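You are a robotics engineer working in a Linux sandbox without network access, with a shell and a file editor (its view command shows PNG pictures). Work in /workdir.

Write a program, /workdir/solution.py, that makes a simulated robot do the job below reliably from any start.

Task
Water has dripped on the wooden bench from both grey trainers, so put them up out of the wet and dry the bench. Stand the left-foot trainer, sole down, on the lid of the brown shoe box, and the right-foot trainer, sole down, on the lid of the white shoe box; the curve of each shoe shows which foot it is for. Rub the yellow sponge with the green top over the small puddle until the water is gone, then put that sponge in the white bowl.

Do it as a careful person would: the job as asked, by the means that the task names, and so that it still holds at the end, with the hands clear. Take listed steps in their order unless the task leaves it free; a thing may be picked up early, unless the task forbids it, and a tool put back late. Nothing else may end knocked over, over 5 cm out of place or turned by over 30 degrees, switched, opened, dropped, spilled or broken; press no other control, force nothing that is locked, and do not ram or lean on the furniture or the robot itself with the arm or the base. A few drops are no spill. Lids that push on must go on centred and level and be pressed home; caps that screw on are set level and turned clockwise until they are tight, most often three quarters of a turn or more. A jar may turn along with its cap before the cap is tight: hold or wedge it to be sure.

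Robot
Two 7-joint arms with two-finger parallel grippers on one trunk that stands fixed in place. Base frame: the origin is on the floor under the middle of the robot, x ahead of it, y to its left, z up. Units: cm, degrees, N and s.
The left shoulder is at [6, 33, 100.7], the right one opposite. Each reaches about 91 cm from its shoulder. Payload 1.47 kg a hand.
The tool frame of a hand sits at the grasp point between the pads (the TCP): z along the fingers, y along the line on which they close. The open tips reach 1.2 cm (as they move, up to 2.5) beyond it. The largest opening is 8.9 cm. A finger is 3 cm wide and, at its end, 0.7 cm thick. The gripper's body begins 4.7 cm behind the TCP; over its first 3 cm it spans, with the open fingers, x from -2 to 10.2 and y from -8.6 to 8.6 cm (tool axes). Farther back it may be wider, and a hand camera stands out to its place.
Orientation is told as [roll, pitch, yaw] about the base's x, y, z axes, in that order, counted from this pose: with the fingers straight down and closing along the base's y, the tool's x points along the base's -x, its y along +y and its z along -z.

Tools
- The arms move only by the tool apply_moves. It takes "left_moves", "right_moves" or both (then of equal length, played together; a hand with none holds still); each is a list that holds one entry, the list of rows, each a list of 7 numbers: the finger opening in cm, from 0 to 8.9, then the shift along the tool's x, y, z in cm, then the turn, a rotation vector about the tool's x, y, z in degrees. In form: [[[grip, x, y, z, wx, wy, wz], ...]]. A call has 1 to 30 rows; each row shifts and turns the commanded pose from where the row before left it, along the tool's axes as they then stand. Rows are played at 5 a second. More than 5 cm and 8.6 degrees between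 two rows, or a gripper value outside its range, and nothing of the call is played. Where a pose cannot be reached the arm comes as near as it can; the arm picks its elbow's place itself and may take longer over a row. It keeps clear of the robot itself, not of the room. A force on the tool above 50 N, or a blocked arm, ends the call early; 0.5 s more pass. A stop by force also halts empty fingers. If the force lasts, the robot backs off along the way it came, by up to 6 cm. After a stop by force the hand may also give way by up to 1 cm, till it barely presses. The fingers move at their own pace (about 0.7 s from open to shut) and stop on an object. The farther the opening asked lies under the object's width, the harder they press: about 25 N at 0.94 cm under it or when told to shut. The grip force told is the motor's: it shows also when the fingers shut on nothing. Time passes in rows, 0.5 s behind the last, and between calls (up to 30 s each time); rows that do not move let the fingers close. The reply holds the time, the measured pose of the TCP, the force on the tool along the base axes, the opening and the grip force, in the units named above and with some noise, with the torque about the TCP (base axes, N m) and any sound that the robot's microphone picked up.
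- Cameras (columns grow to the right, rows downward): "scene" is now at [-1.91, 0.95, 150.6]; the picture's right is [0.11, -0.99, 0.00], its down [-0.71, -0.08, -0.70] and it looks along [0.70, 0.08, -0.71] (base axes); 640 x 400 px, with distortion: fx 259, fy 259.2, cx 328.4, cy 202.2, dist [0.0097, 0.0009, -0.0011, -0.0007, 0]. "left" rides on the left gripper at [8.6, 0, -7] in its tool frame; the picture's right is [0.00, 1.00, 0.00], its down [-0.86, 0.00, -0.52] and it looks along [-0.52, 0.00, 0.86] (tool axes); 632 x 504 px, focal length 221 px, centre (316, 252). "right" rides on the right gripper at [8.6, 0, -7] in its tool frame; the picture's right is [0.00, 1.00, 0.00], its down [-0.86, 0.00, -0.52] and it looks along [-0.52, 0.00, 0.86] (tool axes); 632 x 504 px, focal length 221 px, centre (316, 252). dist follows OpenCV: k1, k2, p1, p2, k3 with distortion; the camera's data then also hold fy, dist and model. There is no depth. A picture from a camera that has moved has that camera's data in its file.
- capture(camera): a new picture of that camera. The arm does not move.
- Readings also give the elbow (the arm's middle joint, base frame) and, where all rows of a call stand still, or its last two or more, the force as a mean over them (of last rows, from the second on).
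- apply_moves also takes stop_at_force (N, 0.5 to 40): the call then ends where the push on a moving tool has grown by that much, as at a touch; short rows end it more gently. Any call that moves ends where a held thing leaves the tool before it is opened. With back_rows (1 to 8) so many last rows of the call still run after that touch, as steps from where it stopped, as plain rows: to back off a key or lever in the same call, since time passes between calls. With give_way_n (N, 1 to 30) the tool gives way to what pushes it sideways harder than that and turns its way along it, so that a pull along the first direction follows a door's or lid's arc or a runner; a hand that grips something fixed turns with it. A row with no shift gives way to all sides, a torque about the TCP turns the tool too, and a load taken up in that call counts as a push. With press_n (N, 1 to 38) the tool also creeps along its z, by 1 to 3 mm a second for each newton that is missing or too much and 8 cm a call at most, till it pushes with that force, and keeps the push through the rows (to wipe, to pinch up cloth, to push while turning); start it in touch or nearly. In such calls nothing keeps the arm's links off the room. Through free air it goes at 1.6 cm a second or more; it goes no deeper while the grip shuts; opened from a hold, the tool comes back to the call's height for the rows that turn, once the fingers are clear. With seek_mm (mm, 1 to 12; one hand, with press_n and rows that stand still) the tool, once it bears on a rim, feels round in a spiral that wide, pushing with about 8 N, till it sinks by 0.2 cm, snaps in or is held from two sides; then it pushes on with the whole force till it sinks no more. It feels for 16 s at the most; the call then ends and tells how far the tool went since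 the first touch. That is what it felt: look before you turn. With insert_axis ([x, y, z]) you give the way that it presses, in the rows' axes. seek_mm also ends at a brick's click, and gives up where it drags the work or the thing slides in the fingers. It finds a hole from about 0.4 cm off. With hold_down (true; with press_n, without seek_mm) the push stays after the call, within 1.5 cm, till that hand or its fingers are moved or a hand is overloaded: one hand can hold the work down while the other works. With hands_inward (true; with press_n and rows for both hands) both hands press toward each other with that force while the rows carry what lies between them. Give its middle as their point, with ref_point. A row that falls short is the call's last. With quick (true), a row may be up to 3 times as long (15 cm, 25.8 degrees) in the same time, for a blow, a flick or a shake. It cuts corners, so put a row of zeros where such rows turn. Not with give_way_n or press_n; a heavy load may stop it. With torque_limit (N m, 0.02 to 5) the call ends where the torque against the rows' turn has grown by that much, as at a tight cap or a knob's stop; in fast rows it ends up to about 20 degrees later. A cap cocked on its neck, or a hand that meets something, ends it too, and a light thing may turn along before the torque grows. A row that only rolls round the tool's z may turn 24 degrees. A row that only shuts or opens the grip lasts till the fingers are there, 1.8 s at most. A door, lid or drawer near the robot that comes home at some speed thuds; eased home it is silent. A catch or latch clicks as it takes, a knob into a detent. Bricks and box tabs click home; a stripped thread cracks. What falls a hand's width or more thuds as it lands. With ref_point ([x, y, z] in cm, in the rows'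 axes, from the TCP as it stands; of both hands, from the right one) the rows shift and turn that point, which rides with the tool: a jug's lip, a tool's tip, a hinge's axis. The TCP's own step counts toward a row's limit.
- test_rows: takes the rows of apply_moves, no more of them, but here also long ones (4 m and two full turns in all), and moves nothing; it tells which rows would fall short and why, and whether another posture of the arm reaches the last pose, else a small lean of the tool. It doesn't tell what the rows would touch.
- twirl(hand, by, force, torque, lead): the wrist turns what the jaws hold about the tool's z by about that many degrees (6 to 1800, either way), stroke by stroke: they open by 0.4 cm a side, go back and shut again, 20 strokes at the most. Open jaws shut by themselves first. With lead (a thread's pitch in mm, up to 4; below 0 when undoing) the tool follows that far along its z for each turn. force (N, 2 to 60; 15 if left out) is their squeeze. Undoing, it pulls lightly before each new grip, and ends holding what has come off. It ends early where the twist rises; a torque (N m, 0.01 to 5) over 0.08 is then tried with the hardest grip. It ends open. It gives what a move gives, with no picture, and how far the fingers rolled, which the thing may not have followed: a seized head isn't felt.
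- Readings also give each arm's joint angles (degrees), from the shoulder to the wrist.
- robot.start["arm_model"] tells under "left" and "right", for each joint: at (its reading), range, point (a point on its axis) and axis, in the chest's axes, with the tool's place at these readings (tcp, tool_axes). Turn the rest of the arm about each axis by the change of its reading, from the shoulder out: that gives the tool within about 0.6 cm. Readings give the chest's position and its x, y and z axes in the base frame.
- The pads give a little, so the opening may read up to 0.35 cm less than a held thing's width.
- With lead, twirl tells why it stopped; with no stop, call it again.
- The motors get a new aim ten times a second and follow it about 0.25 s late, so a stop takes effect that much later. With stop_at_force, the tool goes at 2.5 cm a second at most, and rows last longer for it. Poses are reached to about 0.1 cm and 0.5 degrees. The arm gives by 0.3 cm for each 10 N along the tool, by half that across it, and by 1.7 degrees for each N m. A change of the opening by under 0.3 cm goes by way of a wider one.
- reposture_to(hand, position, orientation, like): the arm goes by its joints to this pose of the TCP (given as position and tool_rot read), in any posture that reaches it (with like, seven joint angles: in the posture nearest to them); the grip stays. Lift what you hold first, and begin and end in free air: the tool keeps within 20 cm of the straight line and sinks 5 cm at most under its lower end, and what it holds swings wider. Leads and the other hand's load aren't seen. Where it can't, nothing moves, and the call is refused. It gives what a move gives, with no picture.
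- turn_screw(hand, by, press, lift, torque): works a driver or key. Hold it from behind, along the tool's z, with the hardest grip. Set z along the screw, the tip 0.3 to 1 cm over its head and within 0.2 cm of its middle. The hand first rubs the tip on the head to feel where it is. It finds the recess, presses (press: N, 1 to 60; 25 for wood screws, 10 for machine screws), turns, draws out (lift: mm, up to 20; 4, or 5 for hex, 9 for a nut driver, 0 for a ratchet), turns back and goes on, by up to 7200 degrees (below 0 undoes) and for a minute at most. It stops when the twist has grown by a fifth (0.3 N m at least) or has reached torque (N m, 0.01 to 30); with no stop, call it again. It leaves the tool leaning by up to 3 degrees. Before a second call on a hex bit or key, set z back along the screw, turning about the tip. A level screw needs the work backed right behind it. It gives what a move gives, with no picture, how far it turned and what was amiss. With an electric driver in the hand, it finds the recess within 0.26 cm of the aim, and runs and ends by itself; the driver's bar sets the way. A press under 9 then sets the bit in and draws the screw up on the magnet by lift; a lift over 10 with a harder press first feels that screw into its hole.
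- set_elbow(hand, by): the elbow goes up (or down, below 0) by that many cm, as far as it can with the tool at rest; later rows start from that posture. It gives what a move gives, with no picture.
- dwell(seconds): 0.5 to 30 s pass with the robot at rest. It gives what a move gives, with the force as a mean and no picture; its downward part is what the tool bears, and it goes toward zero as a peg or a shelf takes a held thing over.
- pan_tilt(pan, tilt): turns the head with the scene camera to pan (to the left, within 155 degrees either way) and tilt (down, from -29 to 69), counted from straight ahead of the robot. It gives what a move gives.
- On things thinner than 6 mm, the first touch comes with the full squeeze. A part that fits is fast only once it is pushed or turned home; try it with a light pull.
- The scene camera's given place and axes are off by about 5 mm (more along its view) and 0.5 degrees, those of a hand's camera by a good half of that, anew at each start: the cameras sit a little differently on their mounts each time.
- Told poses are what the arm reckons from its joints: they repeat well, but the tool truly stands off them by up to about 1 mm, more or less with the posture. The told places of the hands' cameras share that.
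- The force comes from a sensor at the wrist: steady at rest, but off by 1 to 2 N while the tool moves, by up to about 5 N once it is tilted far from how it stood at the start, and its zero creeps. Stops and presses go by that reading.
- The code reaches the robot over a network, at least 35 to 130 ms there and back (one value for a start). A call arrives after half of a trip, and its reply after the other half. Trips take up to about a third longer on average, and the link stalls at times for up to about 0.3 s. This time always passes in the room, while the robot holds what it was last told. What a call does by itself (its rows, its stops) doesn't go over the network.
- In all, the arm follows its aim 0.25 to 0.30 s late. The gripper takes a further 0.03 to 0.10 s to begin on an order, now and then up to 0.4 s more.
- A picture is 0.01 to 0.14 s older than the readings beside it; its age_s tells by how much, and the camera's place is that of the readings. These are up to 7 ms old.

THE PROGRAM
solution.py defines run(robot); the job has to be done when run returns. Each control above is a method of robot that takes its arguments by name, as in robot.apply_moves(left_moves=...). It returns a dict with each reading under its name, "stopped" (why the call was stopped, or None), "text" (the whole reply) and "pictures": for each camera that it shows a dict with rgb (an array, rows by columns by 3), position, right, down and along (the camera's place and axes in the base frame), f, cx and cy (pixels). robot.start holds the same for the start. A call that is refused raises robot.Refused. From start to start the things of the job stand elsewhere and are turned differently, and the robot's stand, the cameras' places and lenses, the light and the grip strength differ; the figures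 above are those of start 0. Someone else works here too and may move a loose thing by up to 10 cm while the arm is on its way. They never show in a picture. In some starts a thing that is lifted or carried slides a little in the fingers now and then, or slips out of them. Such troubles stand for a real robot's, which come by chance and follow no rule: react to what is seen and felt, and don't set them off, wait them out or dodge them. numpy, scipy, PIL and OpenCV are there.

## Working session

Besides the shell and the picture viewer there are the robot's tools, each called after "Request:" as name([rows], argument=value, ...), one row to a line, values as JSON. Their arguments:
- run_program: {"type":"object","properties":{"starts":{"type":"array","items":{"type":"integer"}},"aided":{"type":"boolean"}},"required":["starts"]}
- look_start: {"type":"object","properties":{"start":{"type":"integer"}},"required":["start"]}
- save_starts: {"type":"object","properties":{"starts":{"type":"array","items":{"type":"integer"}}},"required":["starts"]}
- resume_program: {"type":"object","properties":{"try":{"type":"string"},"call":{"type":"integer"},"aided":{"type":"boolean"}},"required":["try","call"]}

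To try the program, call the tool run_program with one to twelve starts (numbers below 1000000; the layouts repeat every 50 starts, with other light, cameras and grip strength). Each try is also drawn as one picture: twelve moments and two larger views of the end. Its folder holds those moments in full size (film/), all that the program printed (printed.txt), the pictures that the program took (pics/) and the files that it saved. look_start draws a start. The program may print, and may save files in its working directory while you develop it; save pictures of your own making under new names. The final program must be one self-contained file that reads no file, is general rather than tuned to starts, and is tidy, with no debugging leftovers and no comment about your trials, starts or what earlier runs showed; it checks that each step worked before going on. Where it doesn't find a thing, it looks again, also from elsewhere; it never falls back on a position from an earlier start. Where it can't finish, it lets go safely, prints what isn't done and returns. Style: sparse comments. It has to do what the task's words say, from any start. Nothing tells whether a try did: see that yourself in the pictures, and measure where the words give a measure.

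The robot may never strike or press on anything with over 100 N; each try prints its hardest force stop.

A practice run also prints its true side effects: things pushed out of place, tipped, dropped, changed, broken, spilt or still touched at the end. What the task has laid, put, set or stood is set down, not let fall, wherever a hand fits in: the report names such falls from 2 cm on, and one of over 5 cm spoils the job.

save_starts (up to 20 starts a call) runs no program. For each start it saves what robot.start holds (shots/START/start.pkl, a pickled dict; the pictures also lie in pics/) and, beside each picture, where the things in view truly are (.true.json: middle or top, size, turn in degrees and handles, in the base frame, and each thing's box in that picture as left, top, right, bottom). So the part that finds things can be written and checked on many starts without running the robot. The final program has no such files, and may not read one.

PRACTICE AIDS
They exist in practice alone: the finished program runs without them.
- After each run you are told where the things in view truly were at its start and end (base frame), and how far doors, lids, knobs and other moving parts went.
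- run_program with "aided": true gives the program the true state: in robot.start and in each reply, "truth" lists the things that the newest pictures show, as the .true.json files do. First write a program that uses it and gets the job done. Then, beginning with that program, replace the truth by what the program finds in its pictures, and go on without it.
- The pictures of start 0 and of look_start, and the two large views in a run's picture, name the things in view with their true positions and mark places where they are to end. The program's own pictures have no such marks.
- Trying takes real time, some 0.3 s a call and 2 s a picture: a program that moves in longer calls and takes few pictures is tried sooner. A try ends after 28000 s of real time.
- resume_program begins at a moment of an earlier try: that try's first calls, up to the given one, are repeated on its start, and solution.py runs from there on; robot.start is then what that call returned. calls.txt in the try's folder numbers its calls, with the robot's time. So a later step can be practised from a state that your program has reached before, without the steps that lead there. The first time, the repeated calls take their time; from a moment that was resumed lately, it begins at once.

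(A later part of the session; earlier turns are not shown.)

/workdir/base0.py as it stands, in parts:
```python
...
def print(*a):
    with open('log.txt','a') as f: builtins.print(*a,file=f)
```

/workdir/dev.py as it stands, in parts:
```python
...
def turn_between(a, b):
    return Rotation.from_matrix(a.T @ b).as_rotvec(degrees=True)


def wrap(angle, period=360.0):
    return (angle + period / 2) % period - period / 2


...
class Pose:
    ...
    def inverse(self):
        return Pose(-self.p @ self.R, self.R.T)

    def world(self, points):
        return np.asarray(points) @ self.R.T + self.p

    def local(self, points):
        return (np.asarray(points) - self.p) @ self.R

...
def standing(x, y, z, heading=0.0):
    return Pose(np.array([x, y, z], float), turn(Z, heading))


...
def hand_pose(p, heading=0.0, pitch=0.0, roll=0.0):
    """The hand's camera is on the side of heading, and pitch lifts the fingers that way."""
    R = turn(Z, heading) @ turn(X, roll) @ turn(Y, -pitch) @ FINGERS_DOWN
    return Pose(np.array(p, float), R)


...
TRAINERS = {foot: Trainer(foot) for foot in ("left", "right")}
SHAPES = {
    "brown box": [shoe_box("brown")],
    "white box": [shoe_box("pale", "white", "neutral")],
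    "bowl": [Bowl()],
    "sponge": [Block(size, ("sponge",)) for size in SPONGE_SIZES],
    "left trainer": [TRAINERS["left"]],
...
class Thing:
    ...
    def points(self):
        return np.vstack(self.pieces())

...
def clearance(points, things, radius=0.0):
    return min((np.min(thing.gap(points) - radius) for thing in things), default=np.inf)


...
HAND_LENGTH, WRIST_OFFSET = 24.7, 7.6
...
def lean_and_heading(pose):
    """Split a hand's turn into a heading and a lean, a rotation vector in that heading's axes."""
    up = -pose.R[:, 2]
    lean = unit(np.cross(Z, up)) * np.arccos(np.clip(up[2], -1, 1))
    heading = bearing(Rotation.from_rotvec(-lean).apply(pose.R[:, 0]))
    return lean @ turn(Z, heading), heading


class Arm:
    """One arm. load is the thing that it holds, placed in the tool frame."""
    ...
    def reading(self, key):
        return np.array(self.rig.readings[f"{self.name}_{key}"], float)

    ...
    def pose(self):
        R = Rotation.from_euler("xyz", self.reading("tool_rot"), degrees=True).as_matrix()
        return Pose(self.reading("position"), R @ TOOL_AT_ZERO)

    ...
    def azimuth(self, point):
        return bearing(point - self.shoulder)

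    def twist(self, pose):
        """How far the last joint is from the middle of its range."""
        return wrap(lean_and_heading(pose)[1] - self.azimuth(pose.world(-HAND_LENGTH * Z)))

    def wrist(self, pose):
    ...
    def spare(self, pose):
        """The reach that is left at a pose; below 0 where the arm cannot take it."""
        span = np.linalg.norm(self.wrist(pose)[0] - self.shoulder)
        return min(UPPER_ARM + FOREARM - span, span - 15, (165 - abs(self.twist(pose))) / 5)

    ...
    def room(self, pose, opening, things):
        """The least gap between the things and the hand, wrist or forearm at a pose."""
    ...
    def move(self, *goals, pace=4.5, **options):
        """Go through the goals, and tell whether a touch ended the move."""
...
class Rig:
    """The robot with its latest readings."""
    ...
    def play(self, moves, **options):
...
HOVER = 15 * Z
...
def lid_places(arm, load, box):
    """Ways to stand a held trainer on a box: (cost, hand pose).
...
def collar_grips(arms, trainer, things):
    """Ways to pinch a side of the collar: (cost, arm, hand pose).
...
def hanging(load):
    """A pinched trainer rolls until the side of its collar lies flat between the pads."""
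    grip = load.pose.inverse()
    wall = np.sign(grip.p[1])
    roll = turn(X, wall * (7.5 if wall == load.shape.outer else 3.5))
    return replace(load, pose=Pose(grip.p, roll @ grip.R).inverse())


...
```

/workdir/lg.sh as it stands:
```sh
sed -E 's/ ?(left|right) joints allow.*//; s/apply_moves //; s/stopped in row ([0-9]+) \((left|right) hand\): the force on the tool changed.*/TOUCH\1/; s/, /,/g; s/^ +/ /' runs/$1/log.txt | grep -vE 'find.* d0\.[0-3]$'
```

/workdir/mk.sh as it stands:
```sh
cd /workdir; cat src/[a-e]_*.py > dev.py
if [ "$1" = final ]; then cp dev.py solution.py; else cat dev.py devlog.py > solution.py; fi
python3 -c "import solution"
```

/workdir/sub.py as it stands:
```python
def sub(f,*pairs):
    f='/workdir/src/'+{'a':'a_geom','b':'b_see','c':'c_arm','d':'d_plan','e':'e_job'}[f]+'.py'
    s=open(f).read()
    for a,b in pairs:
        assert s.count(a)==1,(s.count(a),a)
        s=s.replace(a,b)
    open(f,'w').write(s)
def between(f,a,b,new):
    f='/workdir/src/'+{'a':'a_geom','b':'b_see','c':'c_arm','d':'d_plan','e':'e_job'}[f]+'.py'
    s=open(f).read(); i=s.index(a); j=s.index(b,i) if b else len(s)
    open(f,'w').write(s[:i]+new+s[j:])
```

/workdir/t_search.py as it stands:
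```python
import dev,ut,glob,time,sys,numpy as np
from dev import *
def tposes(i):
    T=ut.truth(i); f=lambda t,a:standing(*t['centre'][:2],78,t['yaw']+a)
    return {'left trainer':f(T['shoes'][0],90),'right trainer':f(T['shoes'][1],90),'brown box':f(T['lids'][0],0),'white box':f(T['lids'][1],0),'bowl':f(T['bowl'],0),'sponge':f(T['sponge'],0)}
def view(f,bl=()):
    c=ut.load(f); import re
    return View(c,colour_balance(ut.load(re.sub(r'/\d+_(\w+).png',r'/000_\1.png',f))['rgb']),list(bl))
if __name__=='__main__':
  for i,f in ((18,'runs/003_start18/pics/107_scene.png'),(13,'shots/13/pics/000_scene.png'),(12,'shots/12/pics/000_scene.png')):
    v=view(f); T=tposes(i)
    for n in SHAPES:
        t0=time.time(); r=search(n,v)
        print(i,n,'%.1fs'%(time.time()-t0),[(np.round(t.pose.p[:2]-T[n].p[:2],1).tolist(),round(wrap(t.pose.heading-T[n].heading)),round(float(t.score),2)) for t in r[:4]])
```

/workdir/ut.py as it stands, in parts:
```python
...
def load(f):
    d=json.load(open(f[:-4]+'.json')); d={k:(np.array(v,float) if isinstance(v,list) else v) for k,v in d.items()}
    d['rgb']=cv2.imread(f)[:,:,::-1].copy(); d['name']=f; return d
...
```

Request:
run_program(starts=[24,256,30,31,32,33,34,35,36,37,38,39])

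```text
start 24: the program ran to its end; ended at 169 s after 73 calls; force stops 0; side effects: none; picture: runs/024_start24/film.png
truly, at the start (base frame, cm): trainer middle [31.1, 41.9, 83.8], turned -11.0 degrees; box lid middle [62.0, 31.0, 88.2], turned -90.0 degrees; trainer middle [25.4, -35.2, 83.8], turned -176.0 degrees; box lid middle [62.0, -23.0, 88.2], turned -90.0 degrees; sponge middle [45.1, -13.8, 79.6]; serving bowl middle [83.2, 5.6, 82.0], turned 178.0 degrees; shoelace middle [26.2, -40.5, 83.8]; shoelace middle [31.5, 43.5, 84.9]
truly, at the end (base frame, cm): trainer middle [61.9, 31.0, 95.7], turned 177.0 degrees; box lid middle [62.0, 31.0, 88.1], turned -90.0 degrees; trainer middle [61.6, -23.6, 95.8], turned -2.0 degrees; box lid middle [62.0, -23.0, 88.2], turned -90.0 degrees; sponge middle [83.1, 5.6, 81.2]; serving bowl middle [83.2, 5.6, 82.0], turned 178.0 degrees; nail brush middle [35.0, 75.0, 79.7], turned -90.0 degrees
truly, parts that move: middle drawer of the bench slides from 0 (shut) to 360 (open) mm: 0 at the start, 0 to 0 on the way, 0 at the end; left drawer of the bench slides from 0 (shut) to 360 (open) mm: 0 at the start, 0 to 0 on the way, 0 at the end; spray bottle trigger turns from 0 (shut) to 20 (open) degrees: -0 at the start, -0 to -0 on the way, -0 at the end; right drawer of the bench slides from 0 (shut) to 360 (open) mm: 0 at the start, 0 to 0 on the way, 0 at the end
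Both trainers are up, the bench is dry and the sponge is in the bowl.

start 256: the program ran to its end; ended at 163 s after 73 calls; force stops 0; side effects: none; picture: runs/024_start256/film.png
truly, at the start (base frame, cm): trainer middle [32.6, 45.0, 83.8], turned -6.0 degrees; box lid middle [62.0, 31.0, 88.2], turned -90.0 degrees; trainer middle [31.8, -34.2, 83.8], turned 171.0 degrees; box lid middle [62.0, -23.0, 88.2], turned -90.0 degrees; sponge middle [45.5, 6.4, 79.6]; serving bowl middle [83.3, -1.2, 82.0], turned -97.0 degrees; shoelace middle [32.8, 46.6, 84.9]; shoelace middle [31.3, -39.4, 83.9]; shoe box middle [62.0, -23.0, 83.8], turned -90.0 degrees; shoe box middle [62.0, 31.0, 83.8], turned -90.0 degrees
truly, at the end (base frame, cm): trainer middle [61.5, 31.2, 95.7], turned -178.0 degrees; box lid middle [62.0, 31.0, 88.1], turned -90.0 degrees; trainer middle [61.3, -23.4, 95.7], turned -2.0 degrees; box lid middle [62.0, -23.0, 88.2], turned -90.0 degrees; sponge middle [82.7, -0.9, 81.2]; serving bowl middle [83.3, -1.2, 82.0], turned -97.0 degrees; nail brush middle [35.0, 75.0, 79.7], turned -90.0 degrees
truly, parts that move: left drawer of the bench slides from 0 (shut) to 360 (open) mm: 0 at the start, 0 to 0 on the way, 0 at the end; middle drawer of the bench slides from 0 (shut) to 360 (open) mm: 0 at the start, 0 to 0 on the way, 0 at the end; spray bottle trigger turns from 0 (shut) to 20 (open) degrees: -0 at the start, -0 to -0 on the way, -0 at the end; right drawer of the bench slides from 0 (shut) to 360 (open) mm: 0 at the start, 0 to 0 on the way, 0 at the end
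Setback: the left hand has lost its hold.
Both trainers are up, the bench is dry and the sponge is in the bowl.

start 30: the program ran to its end; ended at 146 s after 64 calls; force stops 0; side effects: none; picture: runs/024_start30/film.png
truly, at the start (base frame, cm): trainer middle [50.3, 35.1, 83.8], turned 7.0 degrees; box lid middle [82.0, 21.0, 88.2], turned -90.0 degrees; trainer middle [59.9, -39.5, 83.8], turned -171.0 degrees; box lid middle [82.0, -33.0, 88.2], turned -90.0 degrees; sponge middle [66.5, -10.9, 79.6]; serving bowl middle [85.0, -6.0, 82.0], turned -90.0 degrees; shoelace middle [50.2, 36.7, 84.9]
truly, at the end (base frame, cm): trainer middle [81.5, 21.3, 95.7], turned -163.0 degrees; box lid middle [82.0, 21.0, 88.1], turned -90.0 degrees; trainer middle [81.5, -33.0, 95.9], turned -22.0 degrees; box lid middle [82.0, -33.0, 88.2], turned -90.0 degrees; sponge middle [84.7, -5.9, 81.2]; serving bowl middle [85.0, -6.0, 82.0], turned -90.0 degrees
truly, parts that move: left drawer of the bench slides from 0 (shut) to 360 (open) mm: 0 at the start, 0 to 0 on the way, 0 at the end; middle drawer of the bench slides from 0 (shut) to 360 (open) mm: 0 at the start, 0 to 0 on the way, 0 at the end; spray bottle trigger turns from 0 (shut) to 20 (open) degrees: -0 at the start, -0 to -0 on the way, -0 at the end; right drawer of the bench slides from 0 (shut) to 360 (open) mm: 0 at the start, 0 to 0 on the way, 0 at the end
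Both trainers are up, the bench is dry and the sponge is in the bowl.

start 31: the program ran to its end; ended at 168 s after 73 calls; force stops 0; side effects: none; picture: runs/024_start31/film.png
truly, at the start (base frame, cm): trainer middle [36.4, 38.1, 83.8], turned -6.0 degrees; box lid middle [62.0, 21.0, 88.2], turned -90.0 degrees; trainer middle [32.9, -45.8, 83.8], turned 152.0 degrees; box lid middle [62.0, -33.0, 88.2], turned -90.0 degrees; sponge middle [45.6, 4.6, 79.6]; serving bowl middle [86.5, -10.1, 82.0], turned 135.0 degrees; shoe box middle [62.0, 21.0, 83.8], turned -90.0 degrees; shoelace middle [36.7, 39.7, 84.9]
truly, at the end (base frame, cm): trainer middle [60.6, 20.7, 95.7], turned 178.0 degrees; box lid middle [62.0, 21.0, 88.1], turned -90.0 degrees; trainer middle [61.7, -34.2, 96.0], turned -13.0 degrees; box lid middle [62.0, -33.0, 88.2], turned -90.0 degrees; sponge middle [86.7, -10.1, 81.2]; serving bowl middle [86.5, -10.1, 82.0], turned 135.0 degrees; nail brush middle [35.0, 65.0, 79.7], turned -90.0 degrees
truly, parts that move: left drawer of the bench slides from 0 (shut) to 360 (open) mm: 0 at the start, 0 to 0 on the way, 0 at the end; middle drawer of the bench slides from 0 (shut) to 360 (open) mm: 0 at the start, 0 to 0 on the way, 0 at the end; spray bottle trigger turns from 0 (shut) to 20 (open) degrees: -0 at the start, -0 to -0 on the way, -0 at the end; right drawer of the bench slides from 0 (shut) to 360 (open) mm: 0 at the start, 0 to 0 on the way, 0 at the end
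Setback: the left hand has lost its hold.
Both trainers are up, the bench is dry and the sponge is in the bowl.

start 32: the program ran to its end; ended at 158 s after 70 calls; force stops 0; side effects: none; picture: runs/024_start32/film.png
truly, at the start (base frame, cm): trainer middle [47.5, 28.0, 83.8], turned -10.0 degrees; box lid middle [77.0, 21.0, 88.2], turned -90.0 degrees; trainer middle [48.9, -39.2, 83.8], turned 180.0 degrees; box lid middle [77.0, -33.0, 88.2], turned -90.0 degrees; sponge middle [60.6, -14.5, 79.6]; serving bowl middle [80.0, -6.0, 82.0], turned -90.0 degrees; shoelace middle [49.2, -44.4, 83.9]; shoelace middle [47.9, 29.6, 84.9]
truly, at the end (base frame, cm): trainer middle [77.6, 21.7, 95.9], turned -178.0 degrees; box lid middle [77.0, 21.0, 88.2], turned -90.0 degrees; trainer middle [77.5, -33.1, 95.9], turned -10.0 degrees; box lid middle [77.0, -33.0, 88.2], turned -90.0 degrees; sponge middle [79.9, -6.0, 81.2]; serving bowl middle [80.0, -6.0, 82.0], turned -90.0 degrees
truly, parts that move: middle drawer of the bench slides from 0 (shut) to 360 (open) mm: 0 at the start, 0 to 0 on the way, 0 at the end; left drawer of the bench slides from 0 (shut) to 360 (open) mm: 0 at the start, 0 to 0 on the way, 0 at the end; spray bottle trigger turns from 0 (shut) to 20 (open) degrees: -0 at the start, -0 to -0 on the way, -0 at the end; right drawer of the bench slides from 0 (shut) to 360 (open) mm: 0 at the start, 0 to 0 on the way, 0 at the end
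Both trainers are up, the bench is dry and the sponge is in the bowl.

start 33: the program ran to its end; ended at 156 s after 70 calls; force stops 0; side effects: none; picture: runs/024_start33/film.png
truly, at the start (base frame, cm): trainer middle [47.6, 40.4, 83.8], turned -54.0 degrees; box lid middle [77.0, 31.0, 88.2], turned -90.0 degrees; trainer middle [41.2, -31.8, 83.8], turned -169.0 degrees; box lid middle [77.0, -23.0, 88.2], turned -90.0 degrees; sponge middle [61.2, -18.1, 79.6]; serving bowl middle [80.0, 4.0, 82.0], turned -90.0 degrees; shoelace middle [42.5, -36.9, 83.9]; shoelace middle [49.0, 41.3, 84.9]
truly, at the end (base frame, cm): trainer middle [77.2, 31.3, 95.7], turned -171.0 degrees; box lid middle [77.0, 31.0, 88.1], turned -90.0 degrees; trainer middle [76.0, -23.3, 95.9], turned -2.0 degrees; box lid middle [77.0, -23.0, 88.2], turned -90.0 degrees; sponge middle [80.1, 4.3, 81.2]; serving bowl middle [80.0, 4.0, 82.0], turned -90.0 degrees
truly, parts that move: left drawer of the bench slides from 0 (shut) to 360 (open) mm: 0 at the start, 0 to 0 on the way, 0 at the end; middle drawer of the bench slides from 0 (shut) to 360 (open) mm: 0 at the start, 0 to 0 on the way, 0 at the end; spray bottle trigger turns from 0 (shut) to 20 (open) degrees: -0 at the start, -0 to -0 on the way, -0 at the end; right drawer of the bench slides from 0 (shut) to 360 (open) mm: 0 at the start, 0 to 0 on the way, 0 at the end
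Both trainers are up, the bench is dry and the sponge is in the bowl.

start 34: the program ran to its end; ended at 153 s after 66 calls; force stops 0; side effects: none; picture: runs/024_start34/film.png
truly, at the start (base frame, cm): trainer middle [52.7, 33.0, 83.8], turned -80.0 degrees; box lid middle [82.0, 31.0, 88.2], turned -90.0 degrees; trainer middle [52.5, -26.7, 83.8], turned -138.0 degrees; box lid middle [82.0, -23.0, 88.2], turned -90.0 degrees; sponge middle [65.2, 17.9, 79.6]; serving bowl middle [85.0, 4.0, 82.0], turned -90.0 degrees; shoelace middle [54.3, 33.2, 84.9]; shoelace middle [56.3, -30.4, 83.9]
truly, at the end (base frame, cm): trainer middle [80.4, 31.3, 95.7], turned -163.0 degrees; box lid middle [82.0, 31.0, 88.1], turned -90.0 degrees; trainer middle [82.1, -23.9, 95.8], turned -18.0 degrees; box lid middle [82.0, -23.0, 88.2], turned -90.0 degrees; sponge middle [83.3, 3.9, 81.1]; serving bowl middle [84.2, 4.0, 82.0], turned -95.0 degrees
truly, parts that move: middle drawer of the bench slides from 0 (shut) to 360 (open) mm: 0 at the start, 0 to 0 on the way, 0 at the end; left drawer of the bench slides from 0 (shut) to 360 (open) mm: 0 at the start, 0 to 0 on the way, 0 at the end; spray bottle trigger turns from 0 (shut) to 20 (open) degrees: -0 at the start, -0 to -0 on the way, -0 at the end; right drawer of the bench slides from 0 (shut) to 360 (open) mm: 0 at the start, 0 to 0 on the way, 0 at the end
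Both trainers are up, the bench is dry and the sponge is in the bowl.

start 35: the program ran to its end; ended at 127 s after 58 calls; force stops 0; side effects: none; picture: runs/024_start35/film.png
truly, at the start (base frame, cm): trainer middle [48.8, 29.1, 83.8], turned 75.0 degrees; box lid middle [77.0, 26.0, 88.2], turned -90.0 degrees; trainer middle [50.5, -43.6, 83.8], turned -175.0 degrees; box lid middle [77.0, -28.0, 88.2], turned -90.0 degrees; sponge middle [61.1, -7.3, 79.6]; serving bowl middle [80.0, -1.0, 82.0], turned -90.0 degrees; shoelace middle [47.2, 29.6, 84.9]
truly, at the end (base frame, cm): trainer middle [48.8, 29.1, 83.8], turned 75.0 degrees; box lid middle [77.0, 26.0, 88.2], turned -90.0 degrees; trainer middle [75.9, -27.9, 95.9], turned -1.0 degrees; box lid middle [77.0, -28.0, 88.2], turned -90.0 degrees; sponge middle [79.7, -1.0, 81.2]; serving bowl middle [80.0, -1.0, 82.0], turned -90.0 degrees
truly, parts that move: right drawer of the bench slides from 0 (shut) to 360 (open) mm: 0 at the start, 0 to 0 on the way, 0 at the end; middle drawer of the bench slides from 0 (shut) to 360 (open) mm: 0 at the start, 0 to 0 on the way, 0 at the end; spray bottle trigger turns from 0 (shut) to 20 (open) degrees: -0 at the start, -0 to -0 on the way, -0 at the end
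Setback: no hand gets at the left trainer.
Setback: no hand gets at the left trainer.
Setback: no hand gets at the left trainer.
Setback: no hand gets at the left trainer.
Setback: no hand gets at the left trainer.
Not done: the left trainer is not on the brown box.

start 36: the program ran to its end; ended at 169 s after 75 calls; force stops 0; side effects: none; picture: runs/024_start36/film.png
truly, at the start (base frame, cm): trainer middle [44.0, 43.1, 83.8], turned 19.0 degrees; box lid middle [72.0, 26.0, 88.2], turned -90.0 degrees; trainer middle [36.6, -41.8, 83.8], turned 169.0 degrees; box lid middle [72.0, -28.0, 88.2], turned -90.0 degrees; sponge middle [57.2, 19.6, 79.6]; serving bowl middle [75.0, -1.0, 82.0], turned -90.0 degrees
truly, at the end (base frame, cm): trainer middle [73.1, 26.4, 95.7], turned -174.0 degrees; box lid middle [71.9, 26.1, 88.1], turned -90.0 degrees; trainer middle [72.4, -27.6, 96.0], turned -2.0 degrees; box lid middle [72.0, -28.0, 88.2], turned -90.0 degrees; sponge middle [74.9, -1.3, 81.2]; serving bowl middle [75.0, -1.0, 82.0], turned -90.0 degrees
truly, parts that move: left drawer of the bench slides from 0 (shut) to 360 (open) mm: 0 at the start, 0 to 0 on the way, 0 at the end; middle drawer of the bench slides from 0 (shut) to 360 (open) mm: 0 at the start, 0 to 0 on the way, 0 at the end; spray bottle trigger turns from 0 (shut) to 20 (open) degrees: -0 at the start, -0 to -0 on the way, -0 at the end; right drawer of the bench slides from 0 (shut) to 360 (open) mm: 0 at the start, 0 to 0 on the way, 0 at the end
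Both trainers are up, the bench is dry and the sponge is in the bowl.

start 37: the program ran to its end; ended at 147 s after 64 calls; force stops 0; side effects: none; picture: runs/024_start37/film.png
truly, at the start (base frame, cm): trainer middle [43.9, 27.1, 83.8], turned 0.0 degrees; box lid middle [72.0, 21.0, 88.2], turned -90.0 degrees; trainer middle [38.7, -48.9, 83.8], turned -153.0 degrees; box lid middle [72.0, -33.0, 88.2], turned -90.0 degrees; sponge middle [57.7, -2.2, 79.6]; serving bowl middle [75.0, -6.0, 82.0], turned -90.0 degrees; shoelace middle [44.0, 28.8, 84.9]
truly, at the end (base frame, cm): trainer middle [72.4, 20.9, 95.7], turned -180.0 degrees; box lid middle [72.0, 21.0, 88.1], turned -90.0 degrees; trainer middle [72.6, -32.7, 95.8], turned -2.0 degrees; box lid middle [72.0, -33.0, 88.2], turned -90.0 degrees; sponge middle [74.8, -6.1, 81.2]; serving bowl middle [75.0, -6.0, 82.0], turned -90.0 degrees; nail brush middle [45.0, 65.0, 79.7], turned -90.0 degrees
truly, parts that move: middle drawer of the bench slides from 0 (shut) to 360 (open) mm: 0 at the start, 0 to 0 on the way, 0 at the end; left drawer of the bench slides from 0 (shut) to 360 (open) mm: 0 at the start, 0 to 0 on the way, 0 at the end; spray bottle trigger turns from 0 (shut) to 20 (open) degrees: -0 at the start, -0 to -0 on the way, -0 at the end; right drawer of the bench slides from 0 (shut) to 360 (open) mm: 0 at the start, 0 to 0 on the way, 0 at the end
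Both trainers are up, the bench is dry and the sponge is in the bowl.

start 38: the program ran to its end; ended at 172 s after 74 calls; force stops 0; side effects: none; picture: runs/024_start38/film.png
truly, at the start (base frame, cm): trainer middle [52.2, 39.7, 83.8], turned 9.0 degrees; box lid middle [77.0, 26.0, 88.2], turned -90.0 degrees; trainer middle [48.9, -34.2, 83.8], turned 180.0 degrees; box lid middle [77.0, -28.0, 88.2], turned -90.0 degrees; sponge middle [61.2, -15.5, 79.6]; serving bowl middle [80.0, -1.0, 82.0], turned -90.0 degrees; shoelace middle [49.2, -39.4, 83.9]; shoelace middle [52.1, 41.3, 84.9]
truly, at the end (base frame, cm): trainer middle [76.1, 26.3, 95.7], turned -179.0 degrees; box lid middle [77.0, 26.0, 88.1], turned -90.0 degrees; trainer middle [76.2, -28.3, 95.9], turned -3.0 degrees; box lid middle [77.0, -28.0, 88.2], turned -90.0 degrees; sponge middle [79.8, -1.1, 81.2]; serving bowl middle [80.0, -1.0, 82.0], turned -90.0 degrees
truly, parts that move: left drawer of the bench slides from 0 (shut) to 360 (open) mm: 0 at the start, 0 to 0 on the way, 0 at the end; middle drawer of the bench slides from 0 (shut) to 360 (open) mm: 0 at the start, 0 to 0 on the way, 0 at the end; spray bottle trigger turns from 0 (shut) to 20 (open) degrees: -0 at the start, -0 to -0 on the way, -0 at the end; right drawer of the bench slides from 0 (shut) to 360 (open) mm: 0 at the start, 0 to 0 on the way, 0 at the end
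Both trainers are up, the bench is dry and the sponge is in the bowl.

start 39: the program ran to its end; ended at 164 s after 71 calls; force stops 0; side effects: none; picture: runs/024_start39/film.png
truly, at the start (base frame, cm): trainer middle [48.4, 32.7, 83.8], turned 63.0 degrees; box lid middle [77.0, 26.0, 88.2], turned -90.0 degrees; trainer middle [54.9, -32.2, 83.8], turned 166.0 degrees; box lid middle [77.0, -28.0, 88.2], turned -90.0 degrees; sponge middle [60.1, -5.7, 79.6]; serving bowl middle [80.0, -1.0, 82.0], turned -90.0 degrees; shoelace middle [47.0, 33.5, 84.9]; shoelace middle [54.0, -37.4, 83.9]
truly, at the end (base frame, cm): trainer middle [76.4, 26.1, 95.7], turned -179.0 degrees; box lid middle [77.0, 26.0, 88.1], turned -90.0 degrees; trainer middle [76.8, -28.4, 95.7], turned -9.0 degrees; box lid middle [77.0, -28.0, 88.2], turned -90.0 degrees; sponge middle [80.1, -0.5, 81.2]; serving bowl middle [80.0, -1.0, 82.0], turned -90.0 degrees
truly, parts that move: middle drawer of the bench slides from 0 (shut) to 360 (open) mm: 0 at the start, 0 to 0 on the way, 0 at the end; left drawer of the bench slides from 0 (shut) to 360 (open) mm: 0 at the start, 0 to 0 on the way, 0 at the end; spray bottle trigger turns from 0 (shut) to 20 (open) degrees: -0 at the start, -0 to -0 on the way, -0 at the end; right drawer of the bench slides from 0 (shut) to 360 (open) mm: 0 at the start, 0 to 0 on the way, 0 at the end
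Both trainers are up, the bench is dry and the sponge is in the bowl.
```

```bash
cd /workdir; for s in 256 31; do echo == $s; sh lg.sh 024_start$s | grep -B4 -A4 "TROUBLE" | cut -c1-125; done; echo == 34; sh lg.sh 024_start34 | tail -14 | cut -c1-125; echo == 38;  sh lg.sh 024_start38 | grep -E "^#(39|4[0-9]|5[0-3]).* n[0-9]" | cut -c1-100
```

```text
== 256
 find left trainer  (32.9 45.5 78.0 h84 t0) s0.90 v0.74 d0.4
#9 20.7s left n17 (36.2 38.5 84.6 h90 t31) F[0.1,-0.1,0.2] o5.0/0.0 
#10 25.6s left n13 (36.2 38.5 84.6 h91 t31) F[0.3,-0.4,0.1] o0.97/25.9 
#11 28.1s left n9 (36.2 38.4 101.7 h90 t31) F[-0.1,-0.4,0.5] o0.0/21.1 stopped in row 9 (left hand): the held thing left the 
TROUBLE the left hand has lost its hold
#12 30.6s left n10 (29.0 56.0 120.0 h75 t0) F[0.0,-0.1,-0.1] o8.86/0.1 
#13 30.6s scene 
 find left trainer ANY (33.3 45.9 78.0 h82 t0) s0.95 v1.00
#14 34.4s left n9 (28.7 39.8 99.5 h77 t32) F[-0.3,-0.2,0.4] o8.86/0.1 
== 31
#8 16.8s left 
#9 20.8s left n16 (31.9 32.0 84.5 h79 t32) F[0.1,-0.1,0.3] o5.0/0.0 
#10 24.8s left n13 (31.9 32.0 84.6 h79 t31) F[-0.3,0.0,0.2] o1.24/22.0 
#11 28.2s left n9 (31.8 31.9 102.6 h79 t31) F[0.0,0.3,-0.2] o0.0/18.6 stopped in row 9 (left hand): the held thing left the t
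TROUBLE the left hand has lost its hold
#12 31.0s left n11 (28.9 56.0 120.1 h75 t0) F[0.3,-0.2,0.3] o8.88/0.1 
#13 31.0s scene 
 find left trainer ANY (34.2 36.0 78.0 h76 t0) s0.94 v1.00
#14 35.2s left n11 (36.4 28.6 99.5 h81 t32) F[0.2,0.0,0.1] o8.88/0.0 
== 34
#58 133.9s right 
 find bowl  (84.2 4.3 78.0 h18 t0) s1.02 v0.67 d1.6
#59 136.6s right n9 (78.9 3.0 93.0 h14 t38) F[-0.3,0.7,-0.2] o4.68/4.1 
#60 136.6s right 
#61 142.2s right n20 (80.6 3.4 84.0 h14 t38) F[0.1,0.4,1.4] o4.68/4.6 
#62 143.7s right n1 (80.6 3.4 83.8 h14 t38) F[0.6,0.5,0.0] o7.41/0.1 
#63 147.5s right n12 (77.5 2.4 107.1 h14 t38) F[-0.4,0.3,-0.3] o7.41/0.1 
#64 147.5s right 
 find sponge  (84.5 4.3 79.6 h18 t0) s0.00 v0.00 d2.1
#65 152.5s right n21 (28.8 -55.8 120.0 h-75 t0) F[-0.2,0.2,-0.2] o8.88/0.1 
#66 152.5s scene 
 find brown box  (83.1 31.2 78.0 h89 t0) s0.78 v0.56 d0.4
 find bowl  (84.5 3.8 78.0 h19 t0) s0.84 v1.00 d0.5
 find sponge  (84.5 3.8 79.6 h19 t0) s0.00 v0.00 d0.5
== 38
#39 95.7s left n22 (62.9 -15.5 99.0 h0 t32) F[0.8,0.2,0.4] o8.88/0.0 
#41 98.3s left n6 (62.2 -15.2 86.7 h-0 t32) F[0.8,0.5,0.7] o1.96/0.0 
#43 101.4s left n10 (62.3 -15.4 83.8 h0 t32) F[0.8,0.6,2.7] o1.96/0.1 TOUCH10
#44 103.5s left n7 (58.3 -15.4 83.8 h0 t32) F[2.3,0.6,2.9] o1.96/0.0 
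#45 104.8s left n4 (58.3 -15.3 87.8 h0 t32) F[1.0,0.3,0.6] o1.96/0.1 
#46 106.7s left n6 (58.3 -15.3 96.8 h-0 t32) F[1.2,0.4,0.6] o8.88/0.1 
#48 113.0s left n23 (29.1 56.1 119.9 h75 t0) F[0.5,0.0,-0.4] o8.88/0.1 
#49 118.8s right n26 (56.4 -16.5 96.6 h67 t33) F[-1.0,0.6,0.3] o8.2/0.1 
#51 121.3s right n5 (57.0 -16.4 86.0 h68 t33) F[-0.9,0.6,0.4] o8.2/0.0 
#53 124.6s right n10 (56.9 -16.4 81.5 h68 t33) F[-1.0,0.8,0.1] o8.2/0.1 
```

```bash
cd /workdir && python - <<'E'
import cv2,numpy as np,glob
o=[cv2.resize(cv2.imread(sorted(glob.glob(f'runs/024_start{s}/pics/*scene.png'))[1])[90:300,150:400],None,fx=2,fy=2,interpolation=cv2.INTER_CUBIC) for s in(35,39)]
cv2.imwrite('v/a.png',cv2.convertScaleAbs(np.hstack(o),alpha=1.4))
from dev import *
class Rg: pass
arms=[Arm(Rg(),'left'),Arm(Rg(),'right')]
T=[Thing(SHAPES['brown box'][0],standing(77,26,78,90))]
t=Thing(TRAINERS['left'],standing(48.8,29.1,78,165))
for arm,wall,flip,(pitch,along) in product(arms,(1,-1),(0,180),((30,-6.7),(15,-7),(0,-7.3))):
    h=t.pose@hand_pose((along,3.9*wall,6.55),0,pitch,10*wall)@standing(0,0,0,flip)
    print(arm.name,wall,flip,pitch,'twist %.0f spare %.1f room %.1f'%(arm.twist(h),min(map(arm.spare,(h,h+HOVER,h-7.5*h.R[:,2]))),arm.room(h,5.,T)))
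E
```

```text
left 1 0 30 twist 171 spare -1.1 room 2.0
left 1 0 15 twist 171 spare -1.2 room 4.3
left 1 0 0 twist 171 spare -1.2 room 6.3
left 1 180 30 twist -9 spare 3.8 room -0.5
left 1 180 15 twist -9 spare 10.2 room -0.1
left 1 180 0 twist -9 spare 16.2 room 1.2
left -1 0 30 twist 176 spare -2.4 room 1.1
left -1 0 15 twist 174 spare -2.1 room 3.3
left -1 0 0 twist 172 spare -1.7 room 5.7
left -1 180 30 twist -4 spare 4.2 room -2.2
left -1 180 15 twist -6 spare 10.4 room -1.7
left -1 180 0 twist -8 spare 16.5 room 0.9
right 1 0 30 twist 119 spare -16.0 room 2.0
right 1 0 15 twist 117 spare -12.8 room 4.3
right 1 0 0 twist 115 spare -10.2 room 6.3
right 1 180 30 twist -61 spare -16.0 room -0.5
right 1 180 15 twist -63 spare -12.8 room -0.1
right 1 180 0 twist -65 spare -10.2 room 1.2
right -1 0 30 twist 125 spare -14.2 room 1.1
right -1 0 15 twist 120 spare -11.5 room 3.3
right -1 0 0 twist 115 spare -8.8 room 5.7
right -1 180 30 twist -55 spare -14.2 room -2.2
right -1 180 15 twist -60 spare -11.5 room -1.7
right -1 180 0 twist -65 spare -8.8 room 0.9
```

View /workdir/v/a.png

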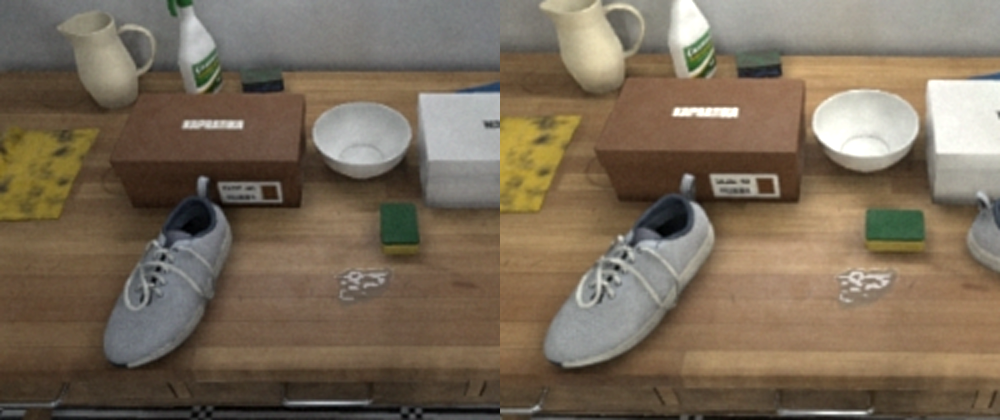

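```bash
cd /workdir && cat > jn.py <<'E'
import pickle,sys
from dev import *
class Rg: pass
for run in sys.argv[2:]:
    s,R=pickle.load(open(f'runs/{run}/rec.pkl','rb')); print(run)
    for i,(c,k,r) in enumerate(R,1):
        for n in('left','right'):
            if n+'_moves' in k and i in eval(sys.argv[1]):
                g=Rg(); g.readings=r; a=Arm(g,n); print(' ',i,n[0],'tw%.0f'%a.twist(a.pose),a.reading('joint angles').round().astype(int),a.reading('elbow').round().astype(int),a.pose.p.round().astype(int))
E
python jn.py '(5,9,13,14,16,18)' 024_start39; python jn.py '(22,26,31,35)' 022_start23; python -c "
import pickle;s,R=pickle.load(open('runs/024_start39/rec.pkl','rb'));m=s['arm_model']['left'];print([j['range'] for j in (m['joints'] if 'joints' in m else m)])"; sh lg.sh 024_start34 | grep -E "^#(39|4[0-9]|5[0-8]) |bowl|sponge" | cut -c1-100 | grep -vE "s (left|right|scene) $"
```

```text
024_start39
  5 l tw158 [ -5  31  20  72  -9 111 164] [ 25  33 123] [ 53  26 100]
  9 l tw159 [ -6  35  20  91  -9  88 166] [ 27  34 122] [52 26 85]
  13 l tw-93 [  -3    4   -5  110   36   53 -109] [ 13  34 130] [ 63  32 104]
  14 l tw-106 [  -5    9   -6  102   38   62 -120] [ 16  34 129] [ 63  33 104]
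  16 l tw-105 [  -9   53    0   42   33   76 -110] [ 32  37 114] [ 80  33 100]
  18 l tw-105 [  -9   51    0   50   34   70 -113] [ 32  37 115] [80 33 97]
022_start23
  22 r tw-157 [ -8  25  11  80  -6 108 160] [ 23 -34 125] [ 52 -34 100]
  26 r tw-156 [-10  31  11  95  -7  86 161] [ 26 -35 123] [ 51 -34  85]
  31 r tw108 [   0    9  -15  102   39   65 -123] [ 16 -34 129] [ 63 -34 104]
  35 r tw98 [  -4   47  -10   57   42   66 -111] [ 31 -36 117] [ 80 -35  97]
 find bowl ANY (86.5 4.3 78.0 h15 t0) s0.97 v1.00
 find sponge ANY (66.9 18.5 78.0 h89 t0) s0.95 v1.00
#39 88.3s right n26 (28.9 -55.9 120.1 h-75 t0) F[-0.2,0.5,-0.3] o8.88/0.1 
#41 96.3s right n30 (66.0 15.0 96.3 h87 t43) F[-0.1,0.5,-0.2] o8.2/0.0 
 find sponge  (64.8 17.8 78.0 h89 t0) s0.96 v1.00 d1.3
#43 98.8s right n5 (64.7 14.8 86.1 h89 t43) F[-0.3,0.6,-0.5] o8.2/0.0 
#45 102.4s right n11 (64.7 14.8 81.5 h88 t43) F[0.1,0.7,-0.4] o8.2/0.0 
#46 106.1s right n9 (64.7 14.8 81.7 h88 t43) F[-0.1,-0.9,2.6] o4.72/5.6 
#47 112.0s right n26 (43.9 -8.1 94.7 h-23 t43) F[-0.5,0.5,-0.4] o4.68/4.2 
#50 113.9s right n5 (49.1 1.4 84.7 h-23 t44) F[-0.3,0.4,-0.4] o4.68/3.9 
#51 116.4s right n10 (49.0 1.5 81.8 h-23 t44) F[-0.6,0.0,1.5] o4.72/4.4 TOUCH9
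#52 123.0s right n30 (56.3 5.1 81.2 h-23 t44) F[1.4,3.1,4.1] o4.72/5.4 
#53 128.5s right n24 (49.1 1.8 81.1 h-23 t44) F[0.8,3.8,4.5] o4.72/5.5 
#54 130.8s right n8 (43.6 -8.6 94.4 h-23 t43) F[-0.4,-0.2,-0.2] o4.68/4.5 
#57 133.9s right n10 (62.6 -1.2 106.9 h13 t38) F[-0.1,0.7,-0.1] o4.68/4.0 
 find bowl  (84.2 4.3 78.0 h18 t0) s1.02 v0.67 d1.6
 find sponge  (84.5 4.3 79.6 h18 t0) s0.00 v0.00 d2.1
 find bowl  (84.5 3.8 78.0 h19 t0) s0.84 v1.00 d0.5
 find sponge  (84.5 3.8 79.6 h19 t0) s0.00 v0.00 d0.5Traceback (most recent call last):
  File "<string>", line 2, in <module>
    import pickle;s,R=pickle.load(open('runs/024_start39/rec.pkl','rb'));m=s['arm_model']['left'];print([j['range'] for j in (m['joints'] if 'joints' in m else m)])
                                                                                                         ~^^^^^^^^^
TypeError: string indices must be integers, not 'str'
```

```bash
cd /workdir && cat dev.py > solution.py && cat >> solution.py <<'E'


def run(robot):
    rig = Rig(robot); a = rig.arms[0]
    print({k: v['range'] for k, v in robot.start.get('arm_model', {}).get('left', {}).get('joints', {}).items()})
    for p in ((53, 25, 103), (38, 45, 103)):
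        for sgn in (1, -1):
            for tw in (150, 165, 175, 185, 195):
                h = sgn * tw
                for _ in range(5):
                    h = sgn * tw + a.azimuth(hand_pose(p, h, 30).world(-HAND_LENGTH * Z))
                goal = hand_pose(p, h, 30)
                try:
                    if tw == 150: a.move(goal)
                    else:
                        s = a.pose; w = turn_between(s.R, goal.R) / 4
                        rig.play({a: [[8.9, *s.local(goal.p), *w]] + [[8.9, 0, 0, 0, *w]] * 3})
                except Trouble as t: print(t)
                print(p, sgn * tw, 'h%.0f' % h, a.reading('joint angles').round().astype(int), a.reading('elbow').round().astype(int), 'err %.1f %.1f' % (np.linalg.norm(a.pose.p - goal.p), np.linalg.norm(turn_between(a.pose.R, goal.R))))
            w = a.pose.R.T @ Z * -8 * sgn
            rig.play({a: [[8.9, 0, 0, 0, *w]] * 10}); a.move(a.parking)
E
```

```text
(no output)
```

Request:
resume_program(try="024_start35", call=4)

```text
start 35: the program ran to its end; ended at 89 s after 29 calls; force stops 0; side effects: none; picture: runs/025_start35/film.png
truly, at the start (base frame, cm): trainer middle [48.8, 29.1, 83.8], turned 75.0 degrees; box lid middle [77.0, 26.0, 88.2], turned -90.0 degrees; trainer middle [50.5, -43.6, 83.8], turned -175.0 degrees; box lid middle [77.0, -28.0, 88.2], turned -90.0 degrees; sponge middle [61.1, -7.3, 79.6]; serving bowl middle [80.0, -1.0, 82.0], turned -90.0 degrees; shoelace middle [47.2, 29.6, 84.9]
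truly, at the end (base frame, cm): trainer middle [48.8, 29.1, 83.8], turned 75.0 degrees; box lid middle [77.0, 26.0, 88.2], turned -90.0 degrees; trainer middle [50.5, -43.6, 83.8], turned -175.0 degrees; box lid middle [77.0, -28.0, 88.2], turned -90.0 degrees; sponge middle [61.1, -7.3, 79.6]; serving bowl middle [80.0, -1.0, 82.0], turned -90.0 degrees; shoelace middle [51.3, -48.8, 83.9]
truly, parts that move: middle drawer of the bench slides from 0 (shut) to 360 (open) mm: 0 at the start, 0 to 0 on the way, 0 at the end; left drawer of the bench slides from 0 (shut) to 360 (open) mm: 0 at the start, 0 to 0 on the way, 0 at the end
{}
(53, 25, 103) 150 h133 [ -2  25  26  76 -23 109 156] [ 23  31 125] err 0.1 0.3
(53, 25, 103) 165 h152 [ -2  28  22  70 -16 114 170] [ 24  32 124] err 0.1 0.3
(53, 25, 103) 175 h164 [  9  28   2  68  -3 114 176] [ 24  30 124] err 0.0 0.2
(53, 25, 103) 185 h177 [ 30  32 -34  67  15 116 175] [ 24  26 123] err 0.1 0.2
(53, 25, 103) 195 h189 [ 44  41 -65  68  34 121 175] [ 24  22 121] err 0.1 0.2
(53, 25, 103) -150 h-152 [145 -87 -52  71 -62 136 -93] [ 32  46 105] err 0.1 0.2
(53, 25, 103) -165 h-171 [ 152  -83  -54   63  -67  143 -113] [ 33  43 107] err 0.1 0.3
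(53, 25, 103) -175 h-183 [ 155  -81  -56   60  -70  147 -127] [ 34  41 108] err 0.1 0.3
(53, 25, 103) -185 h-196 [ 158  -78  -58   60  -74  149 -141] [ 34  40 109] err 0.1 0.6
(53, 25, 103) -195 h-208 [ 158  -77  -60   62  -77  150 -154] [ 34  39 110] err 0.1 0.3
(38, 45, 103) 150 h160 [ 66 -16 -68 111 -24 104 163] [  8  40 130] err 0.1 0.4
(38, 45, 103) 165 h180 [ 62  -8 -73 108 -12 104 172] [  9  38 130] err 0.1 0.3
(38, 45, 103) 175 h194 [ 15  -1 -33 107  -3 104 175] [ 10  35 130] err 0.0 0.2
(38, 45, 103) 185 h207 [-116  -21   83  106   15  107  168] [ 15  27 128] err 0.1 0.4
(38, 45, 103) 195 h221 [-122  -30   79  106   25  111  171] [ 18  24 127] err 0.1 0.1
(38, 45, 103) -150 h-119 [  -8   -6  -22  113   13   99 -150] [  8  35 130] err 0.1 0.4
(38, 45, 103) -165 h-139 [  -6   -2  -20  108    7  103 -165] [ 10  35 130] err 0.1 0.3
(38, 45, 103) -175 h-153 [  -4   -1  -19  107    2  104 -175] [ 10  35 130] err 0.1 0.5
(38, 45, 103) -185 h-166 [  88  -54  -73  103  -33  121 -142] [ 10  56 119] err 0.1 0.2
(38, 45, 103) -195 h-180 [  91  -56  -71  104  -38  124 -152] [ 11  56 119] err 0.0 0.3
```

```bash
cd /workdir && python - <<'E'
from sub import *
sub('c',('''        """How far the last joint is from the middle of its range."""
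        return wrap(lean_and_heading(pose)[1] - self.azimuth(pose.world(-HAND_LENGTH * Z)))
''','''        """The last joint's turn from its middle; near a half turn, on the side where it is now."""
        bias = 0.1 * self.side * self.reading("joint angles")[6]
        twist = lean_and_heading(pose)[1] - self.azimuth(pose.world(-HAND_LENGTH * Z))
        return wrap(twist - bias) + bias
'''),("(165 - abs(self.twist(pose))) / 5)","(195 - abs(self.twist(pose))) / 8)"))
E
sh mk.sh; python - <<'E'
import pickle,glob
for f in sorted(glob.glob('runs/019_*/rec.pkl')+glob.glob('runs/02[024]_*/rec.pkl')):
    s,R=pickle.load(open(f,'rb')); o=[]
    for i,(c,k,r) in enumerate(R,1):
        for n in('left','right'):
            if n+'_moves' in k and abs(r[n+'_joint angles'][0])>110: o.append('%d%s:%.0f@x%.0f'%(i,n[0],r[n+'_joint angles'][0],r[n+'_position'][0]))
        if c in('reposture_to','set_elbow'): o.append('%d %s'%(i,c))
    if o: print(f[5:-8],*o)
E
```

```text
019_start205 66r:-136@x82 68r:-140@x84 69r:-140@x84 70r:-134@x80
019_start206 15l:117@x59 17l:115@x58 18l:116@x58 19l:125@x60 32r:111@x66 34r:111@x66 35r:111@x66
019_start208 15l:115@x58 17l:114@x58 18l:114@x58 19l:122@x59 32r:115@x66 34r:116@x66 35r:116@x66
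019_start209 72l:-129@x79 74l:-133@x80 75l:-133@x80 76l:-128@x77
019_start210 32r:120@x66 34r:121@x66 35r:121@x66 36r:114@x65
019_start213 32r:136@x76 34r:134@x76 35r:134@x76 36r:133@x74
019_start219 15l:124@x70 17l:124@x70 18l:124@x70 19l:120@x69 40r:125@x71 42r:125@x71 43r:125@x71 44r:121@x69 53l:119@x43 56l:137@x34 57l:136@x34 58l:114@x43 59l:136@x34 60l:126@x43 63l:124@x40 64l:120@x41 65l:121@x41 76 set_elbow
020_start202 15l:141@x76 17l:140@x76 18l:140@x76 19l:138@x74 32r:139@x76 34r:138@x76 35r:138@x76 36r:136@x74 45l:155@x35 48l:120@x45 49l:120@x45 50l:133@x41 51l:118@x45 52l:166@x35 55l:141@x52
020_start212 32r:133@x76 34r:132@x76 35r:132@x76 36r:132@x74
020_start256 15l:114@x58 17l:113@x58 18l:113@x58 19l:122@x59 32r:112@x66 34r:112@x66 35r:112@x66
020_start258 15l:116@x58 17l:114@x58 18l:114@x58 19l:123@x60 32r:111@x66 34r:112@x66 35r:112@x66
020_start269 15l:126@x71 17l:126@x71 18l:126@x71 19l:122@x70 32r:130@x63 34r:128@x63 35r:128@x63 36r:137@x64 45l:143@x36 48l:136@x36 49l:133@x37 50l:128@x42 51l:131@x37 52l:164@x36 55l:136@x39 56l:131@x39 57l:132@x39 60r:112@x40 61r:164@x42 63r:164@x42 65r:165@x42 66r:165@x42 67r:162@x66 69r:176@x84 71r:175@x84 72r:170@x42 73r:162@x42 74r:161@x42 75r:161@x42
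022_start24 15l:117@x58 17l:115@x58 18l:115@x58 19l:125@x60
024_start24 15l:117@x59 17l:115@x58 18l:115@x58 19l:124@x60
024_start256 41r:110@x65 43r:111@x65 44r:111@x65 50l:120@x45 52l:130@x45 53l:129@x45
024_start31 24l:121@x57 26l:122@x57 27l:122@x57 28l:125@x59
024_start33 15l:144@x80 17l:142@x80 18l:142@x80 19l:141@x78
024_start36 34r:138@x76 36r:137@x76 37r:137@x76 38r:136@x74 56r:130@x40 59r:134@x41 60r:134@x41 61r:117@x47 62r:134@x41 63r:138@x40
024_start37 32r:133@x76 34r:131@x76 35r:131@x76 36r:131@x74
```

Request:
save_starts(starts=[20,21,22,23,24,25,26,27,28,29,30,31,32,33,34,35,36,37,38,39])

```text
shots/20: start.pkl, pics/000_scene.true.json, pics/000_right.true.json, pics/000_left.true.json
shots/21: start.pkl, pics/000_scene.true.json, pics/000_right.true.json, pics/000_left.true.json
shots/22: start.pkl, pics/000_scene.true.json, pics/000_right.true.json, pics/000_left.true.json
shots/23: start.pkl, pics/000_scene.true.json, pics/000_right.true.json, pics/000_left.true.json
shots/24: start.pkl, pics/000_scene.true.json, pics/000_right.true.json, pics/000_left.true.json
shots/25: start.pkl, pics/000_scene.true.json, pics/000_right.true.json, pics/000_left.true.json
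shots/26: start.pkl, pics/000_scene.true.json, pics/000_right.true.json, pics/000_left.true.json
shots/27: start.pkl, pics/000_scene.true.json, pics/000_right.true.json, pics/000_left.true.json
shots/28: start.pkl, pics/000_scene.true.json, pics/000_right.true.json, pics/000_left.true.json
shots/29: start.pkl, pics/000_scene.true.json, pics/000_right.true.json, pics/000_left.true.json
shots/30: start.pkl, pics/000_scene.true.json, pics/000_right.true.json, pics/000_left.true.json
shots/31: start.pkl, pics/000_scene.true.json, pics/000_right.true.json, pics/000_left.true.json
shots/32: start.pkl, pics/000_scene.true.json, pics/000_right.true.json, pics/000_left.true.json
shots/33: start.pkl, pics/000_scene.true.json, pics/000_right.true.json, pics/000_left.true.json
shots/34: start.pkl, pics/000_scene.true.json, pics/000_right.true.json, pics/000_left.true.json
shots/35: start.pkl, pics/000_scene.true.json, pics/000_right.true.json, pics/000_left.true.json
shots/36: start.pkl, pics/000_scene.true.json, pics/000_right.true.json, pics/000_left.true.json
shots/37: start.pkl, pics/000_scene.true.json, pics/000_right.true.json, pics/000_left.true.json
shots/38: start.pkl, pics/000_scene.true.json, pics/000_right.true.json, pics/000_left.true.json
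shots/39: start.pkl, pics/000_scene.true.json, pics/000_right.true.json, pics/000_left.true.json
```

```bash
cd /workdir && cat > t_sweep.py <<'E'
import pickle,collections
from dev import *
class Rg: pass
g=Rg(); g.readings={'left_joint angles':[0]*6+[50],'right_joint angles':[0]*6+[50]}
arms=[Arm(g,'left'),Arm(g,'right')]; rng=np.random.default_rng(1); C=collections.Counter(); n=0
while n<400:
    bx=rng.choice([62,67,72,77,82]); by=rng.choice([21,26,31,33])
    box=Thing(SHAPES['brown box'][0],standing(bx,by,78,90)); T=[box,Thing(SHAPES['white box'][0],standing(bx,by-54,78,90))]
    t=Thing(TRAINERS['left'],standing(bx-rng.uniform(16,40),by+rng.uniform(-8,32),78,rng.uniform(-180,180)))
    gap=clearance(t.points(),T)
    if gap<0.5 or t.points()[:,0].min()<bx-48: continue
    n+=1; best=None
    for c,a,h in sorted(collar_grips(arms,t,T),key=lambda g:g[0]):
        if best and c>best[0]: break
        o=min((p[0] for p in lid_places(a,hanging(replace(t,pose=h.inverse()@t.pose)),box)),default=30)
        if not best or c+o<best[0]: best=(c+o,o,a.name,round(np.degrees(np.arcsin((t.pose.inverse()@h).R[0,2]))))
    k='none' if not best else 'noplace' if best[1]==30 else best[2:]; C[k]+=1
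    if k in('none','noplace'): print(k,bx,by,t.pose.p[:2].round(),'h%.0f gap %.1f'%(t.pose.heading,gap))
print(C)
E
time python t_sweep.py; time python dry.py '[0]' 'range(20,40)' 2>&1 | cut -c1-130
```

```text
none 82 33 [64. 58.] h-121 gap 5.0
none 82 21 [63. 52.] h-179 gap 10.6
none 62 33 [30. 31.] h-21 gap 7.5
none 82 31 [58. 55.] h-131 gap 10.8
none 72 31 [56. 61.] h-126 gap 7.5
none 82 31 [62. 52.] h-179 gap 0.9
none 82 31 [61. 55.] h-171 gap 4.9
none 82 26 [63. 55.] h-123 gap 8.2
none 67 26 [36. 32.] h-23 gap 6.4
none 82 21 [65. 52.] h-169 gap 10.5
none 62 31 [28. 55.] h51 gap 17.9
Counter({('left', 30): 339, ('left', 15): 35, ('right', 30): 13, 'none': 11, ('right', 15): 2})
0 31  
   r dry_bench/take_sponge/pick/feel spare 22.7 room 2.2 load 99.0 bend 11 -> [45.  4. 81.] h55 x1
   r dry_bench/take_sponge/pick/take spare 22.7 room 2.2 load 99.0 bend 11 -> [45.  4. 81.] h55 x1
   r dry_bench/wipe/travel spare 5.7 room 3.3 load 1.0 bend 14 -> [ 22. -17.  94.] h-17 x1
0 33  
   l dry_bench/wipe/travel spare 2.0 room 4.0 load 1.0 bend 24 -> [39. 16. 95.] h26 x1
0 34  
   l put_up/pick/feel spare 5.3 room 17.1 load 99.0 bend 2 -> [45. 36. 85.] h4 x1
   l put_up/pick/take spare 7.8 room 17.3 load 99.0 bend 2 -> [45. 36. 85.] h4 x1
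   l put_up spare 7.6 room 19.1 load 3.9 bend 5 -> [ 45.  36. 103.] h4 x1
0 36  
   r dry_bench/take_sponge/draw_out_sponge spare 4.1 room 1.0 load 99.0 bend 24 -> [59. 20. 87.] h0 x1
   r dry_bench/take_sponge/draw_out_sponge/feel spare 5.8 room 1.0 load 99.0 bend 24 -> [59. 20. 84.] h0 x1
real	0m27.462s
user	0m25.635s
sys	0m0.080s

real	0m49.152s
user	0m47.060s
sys	0m0.120s
```

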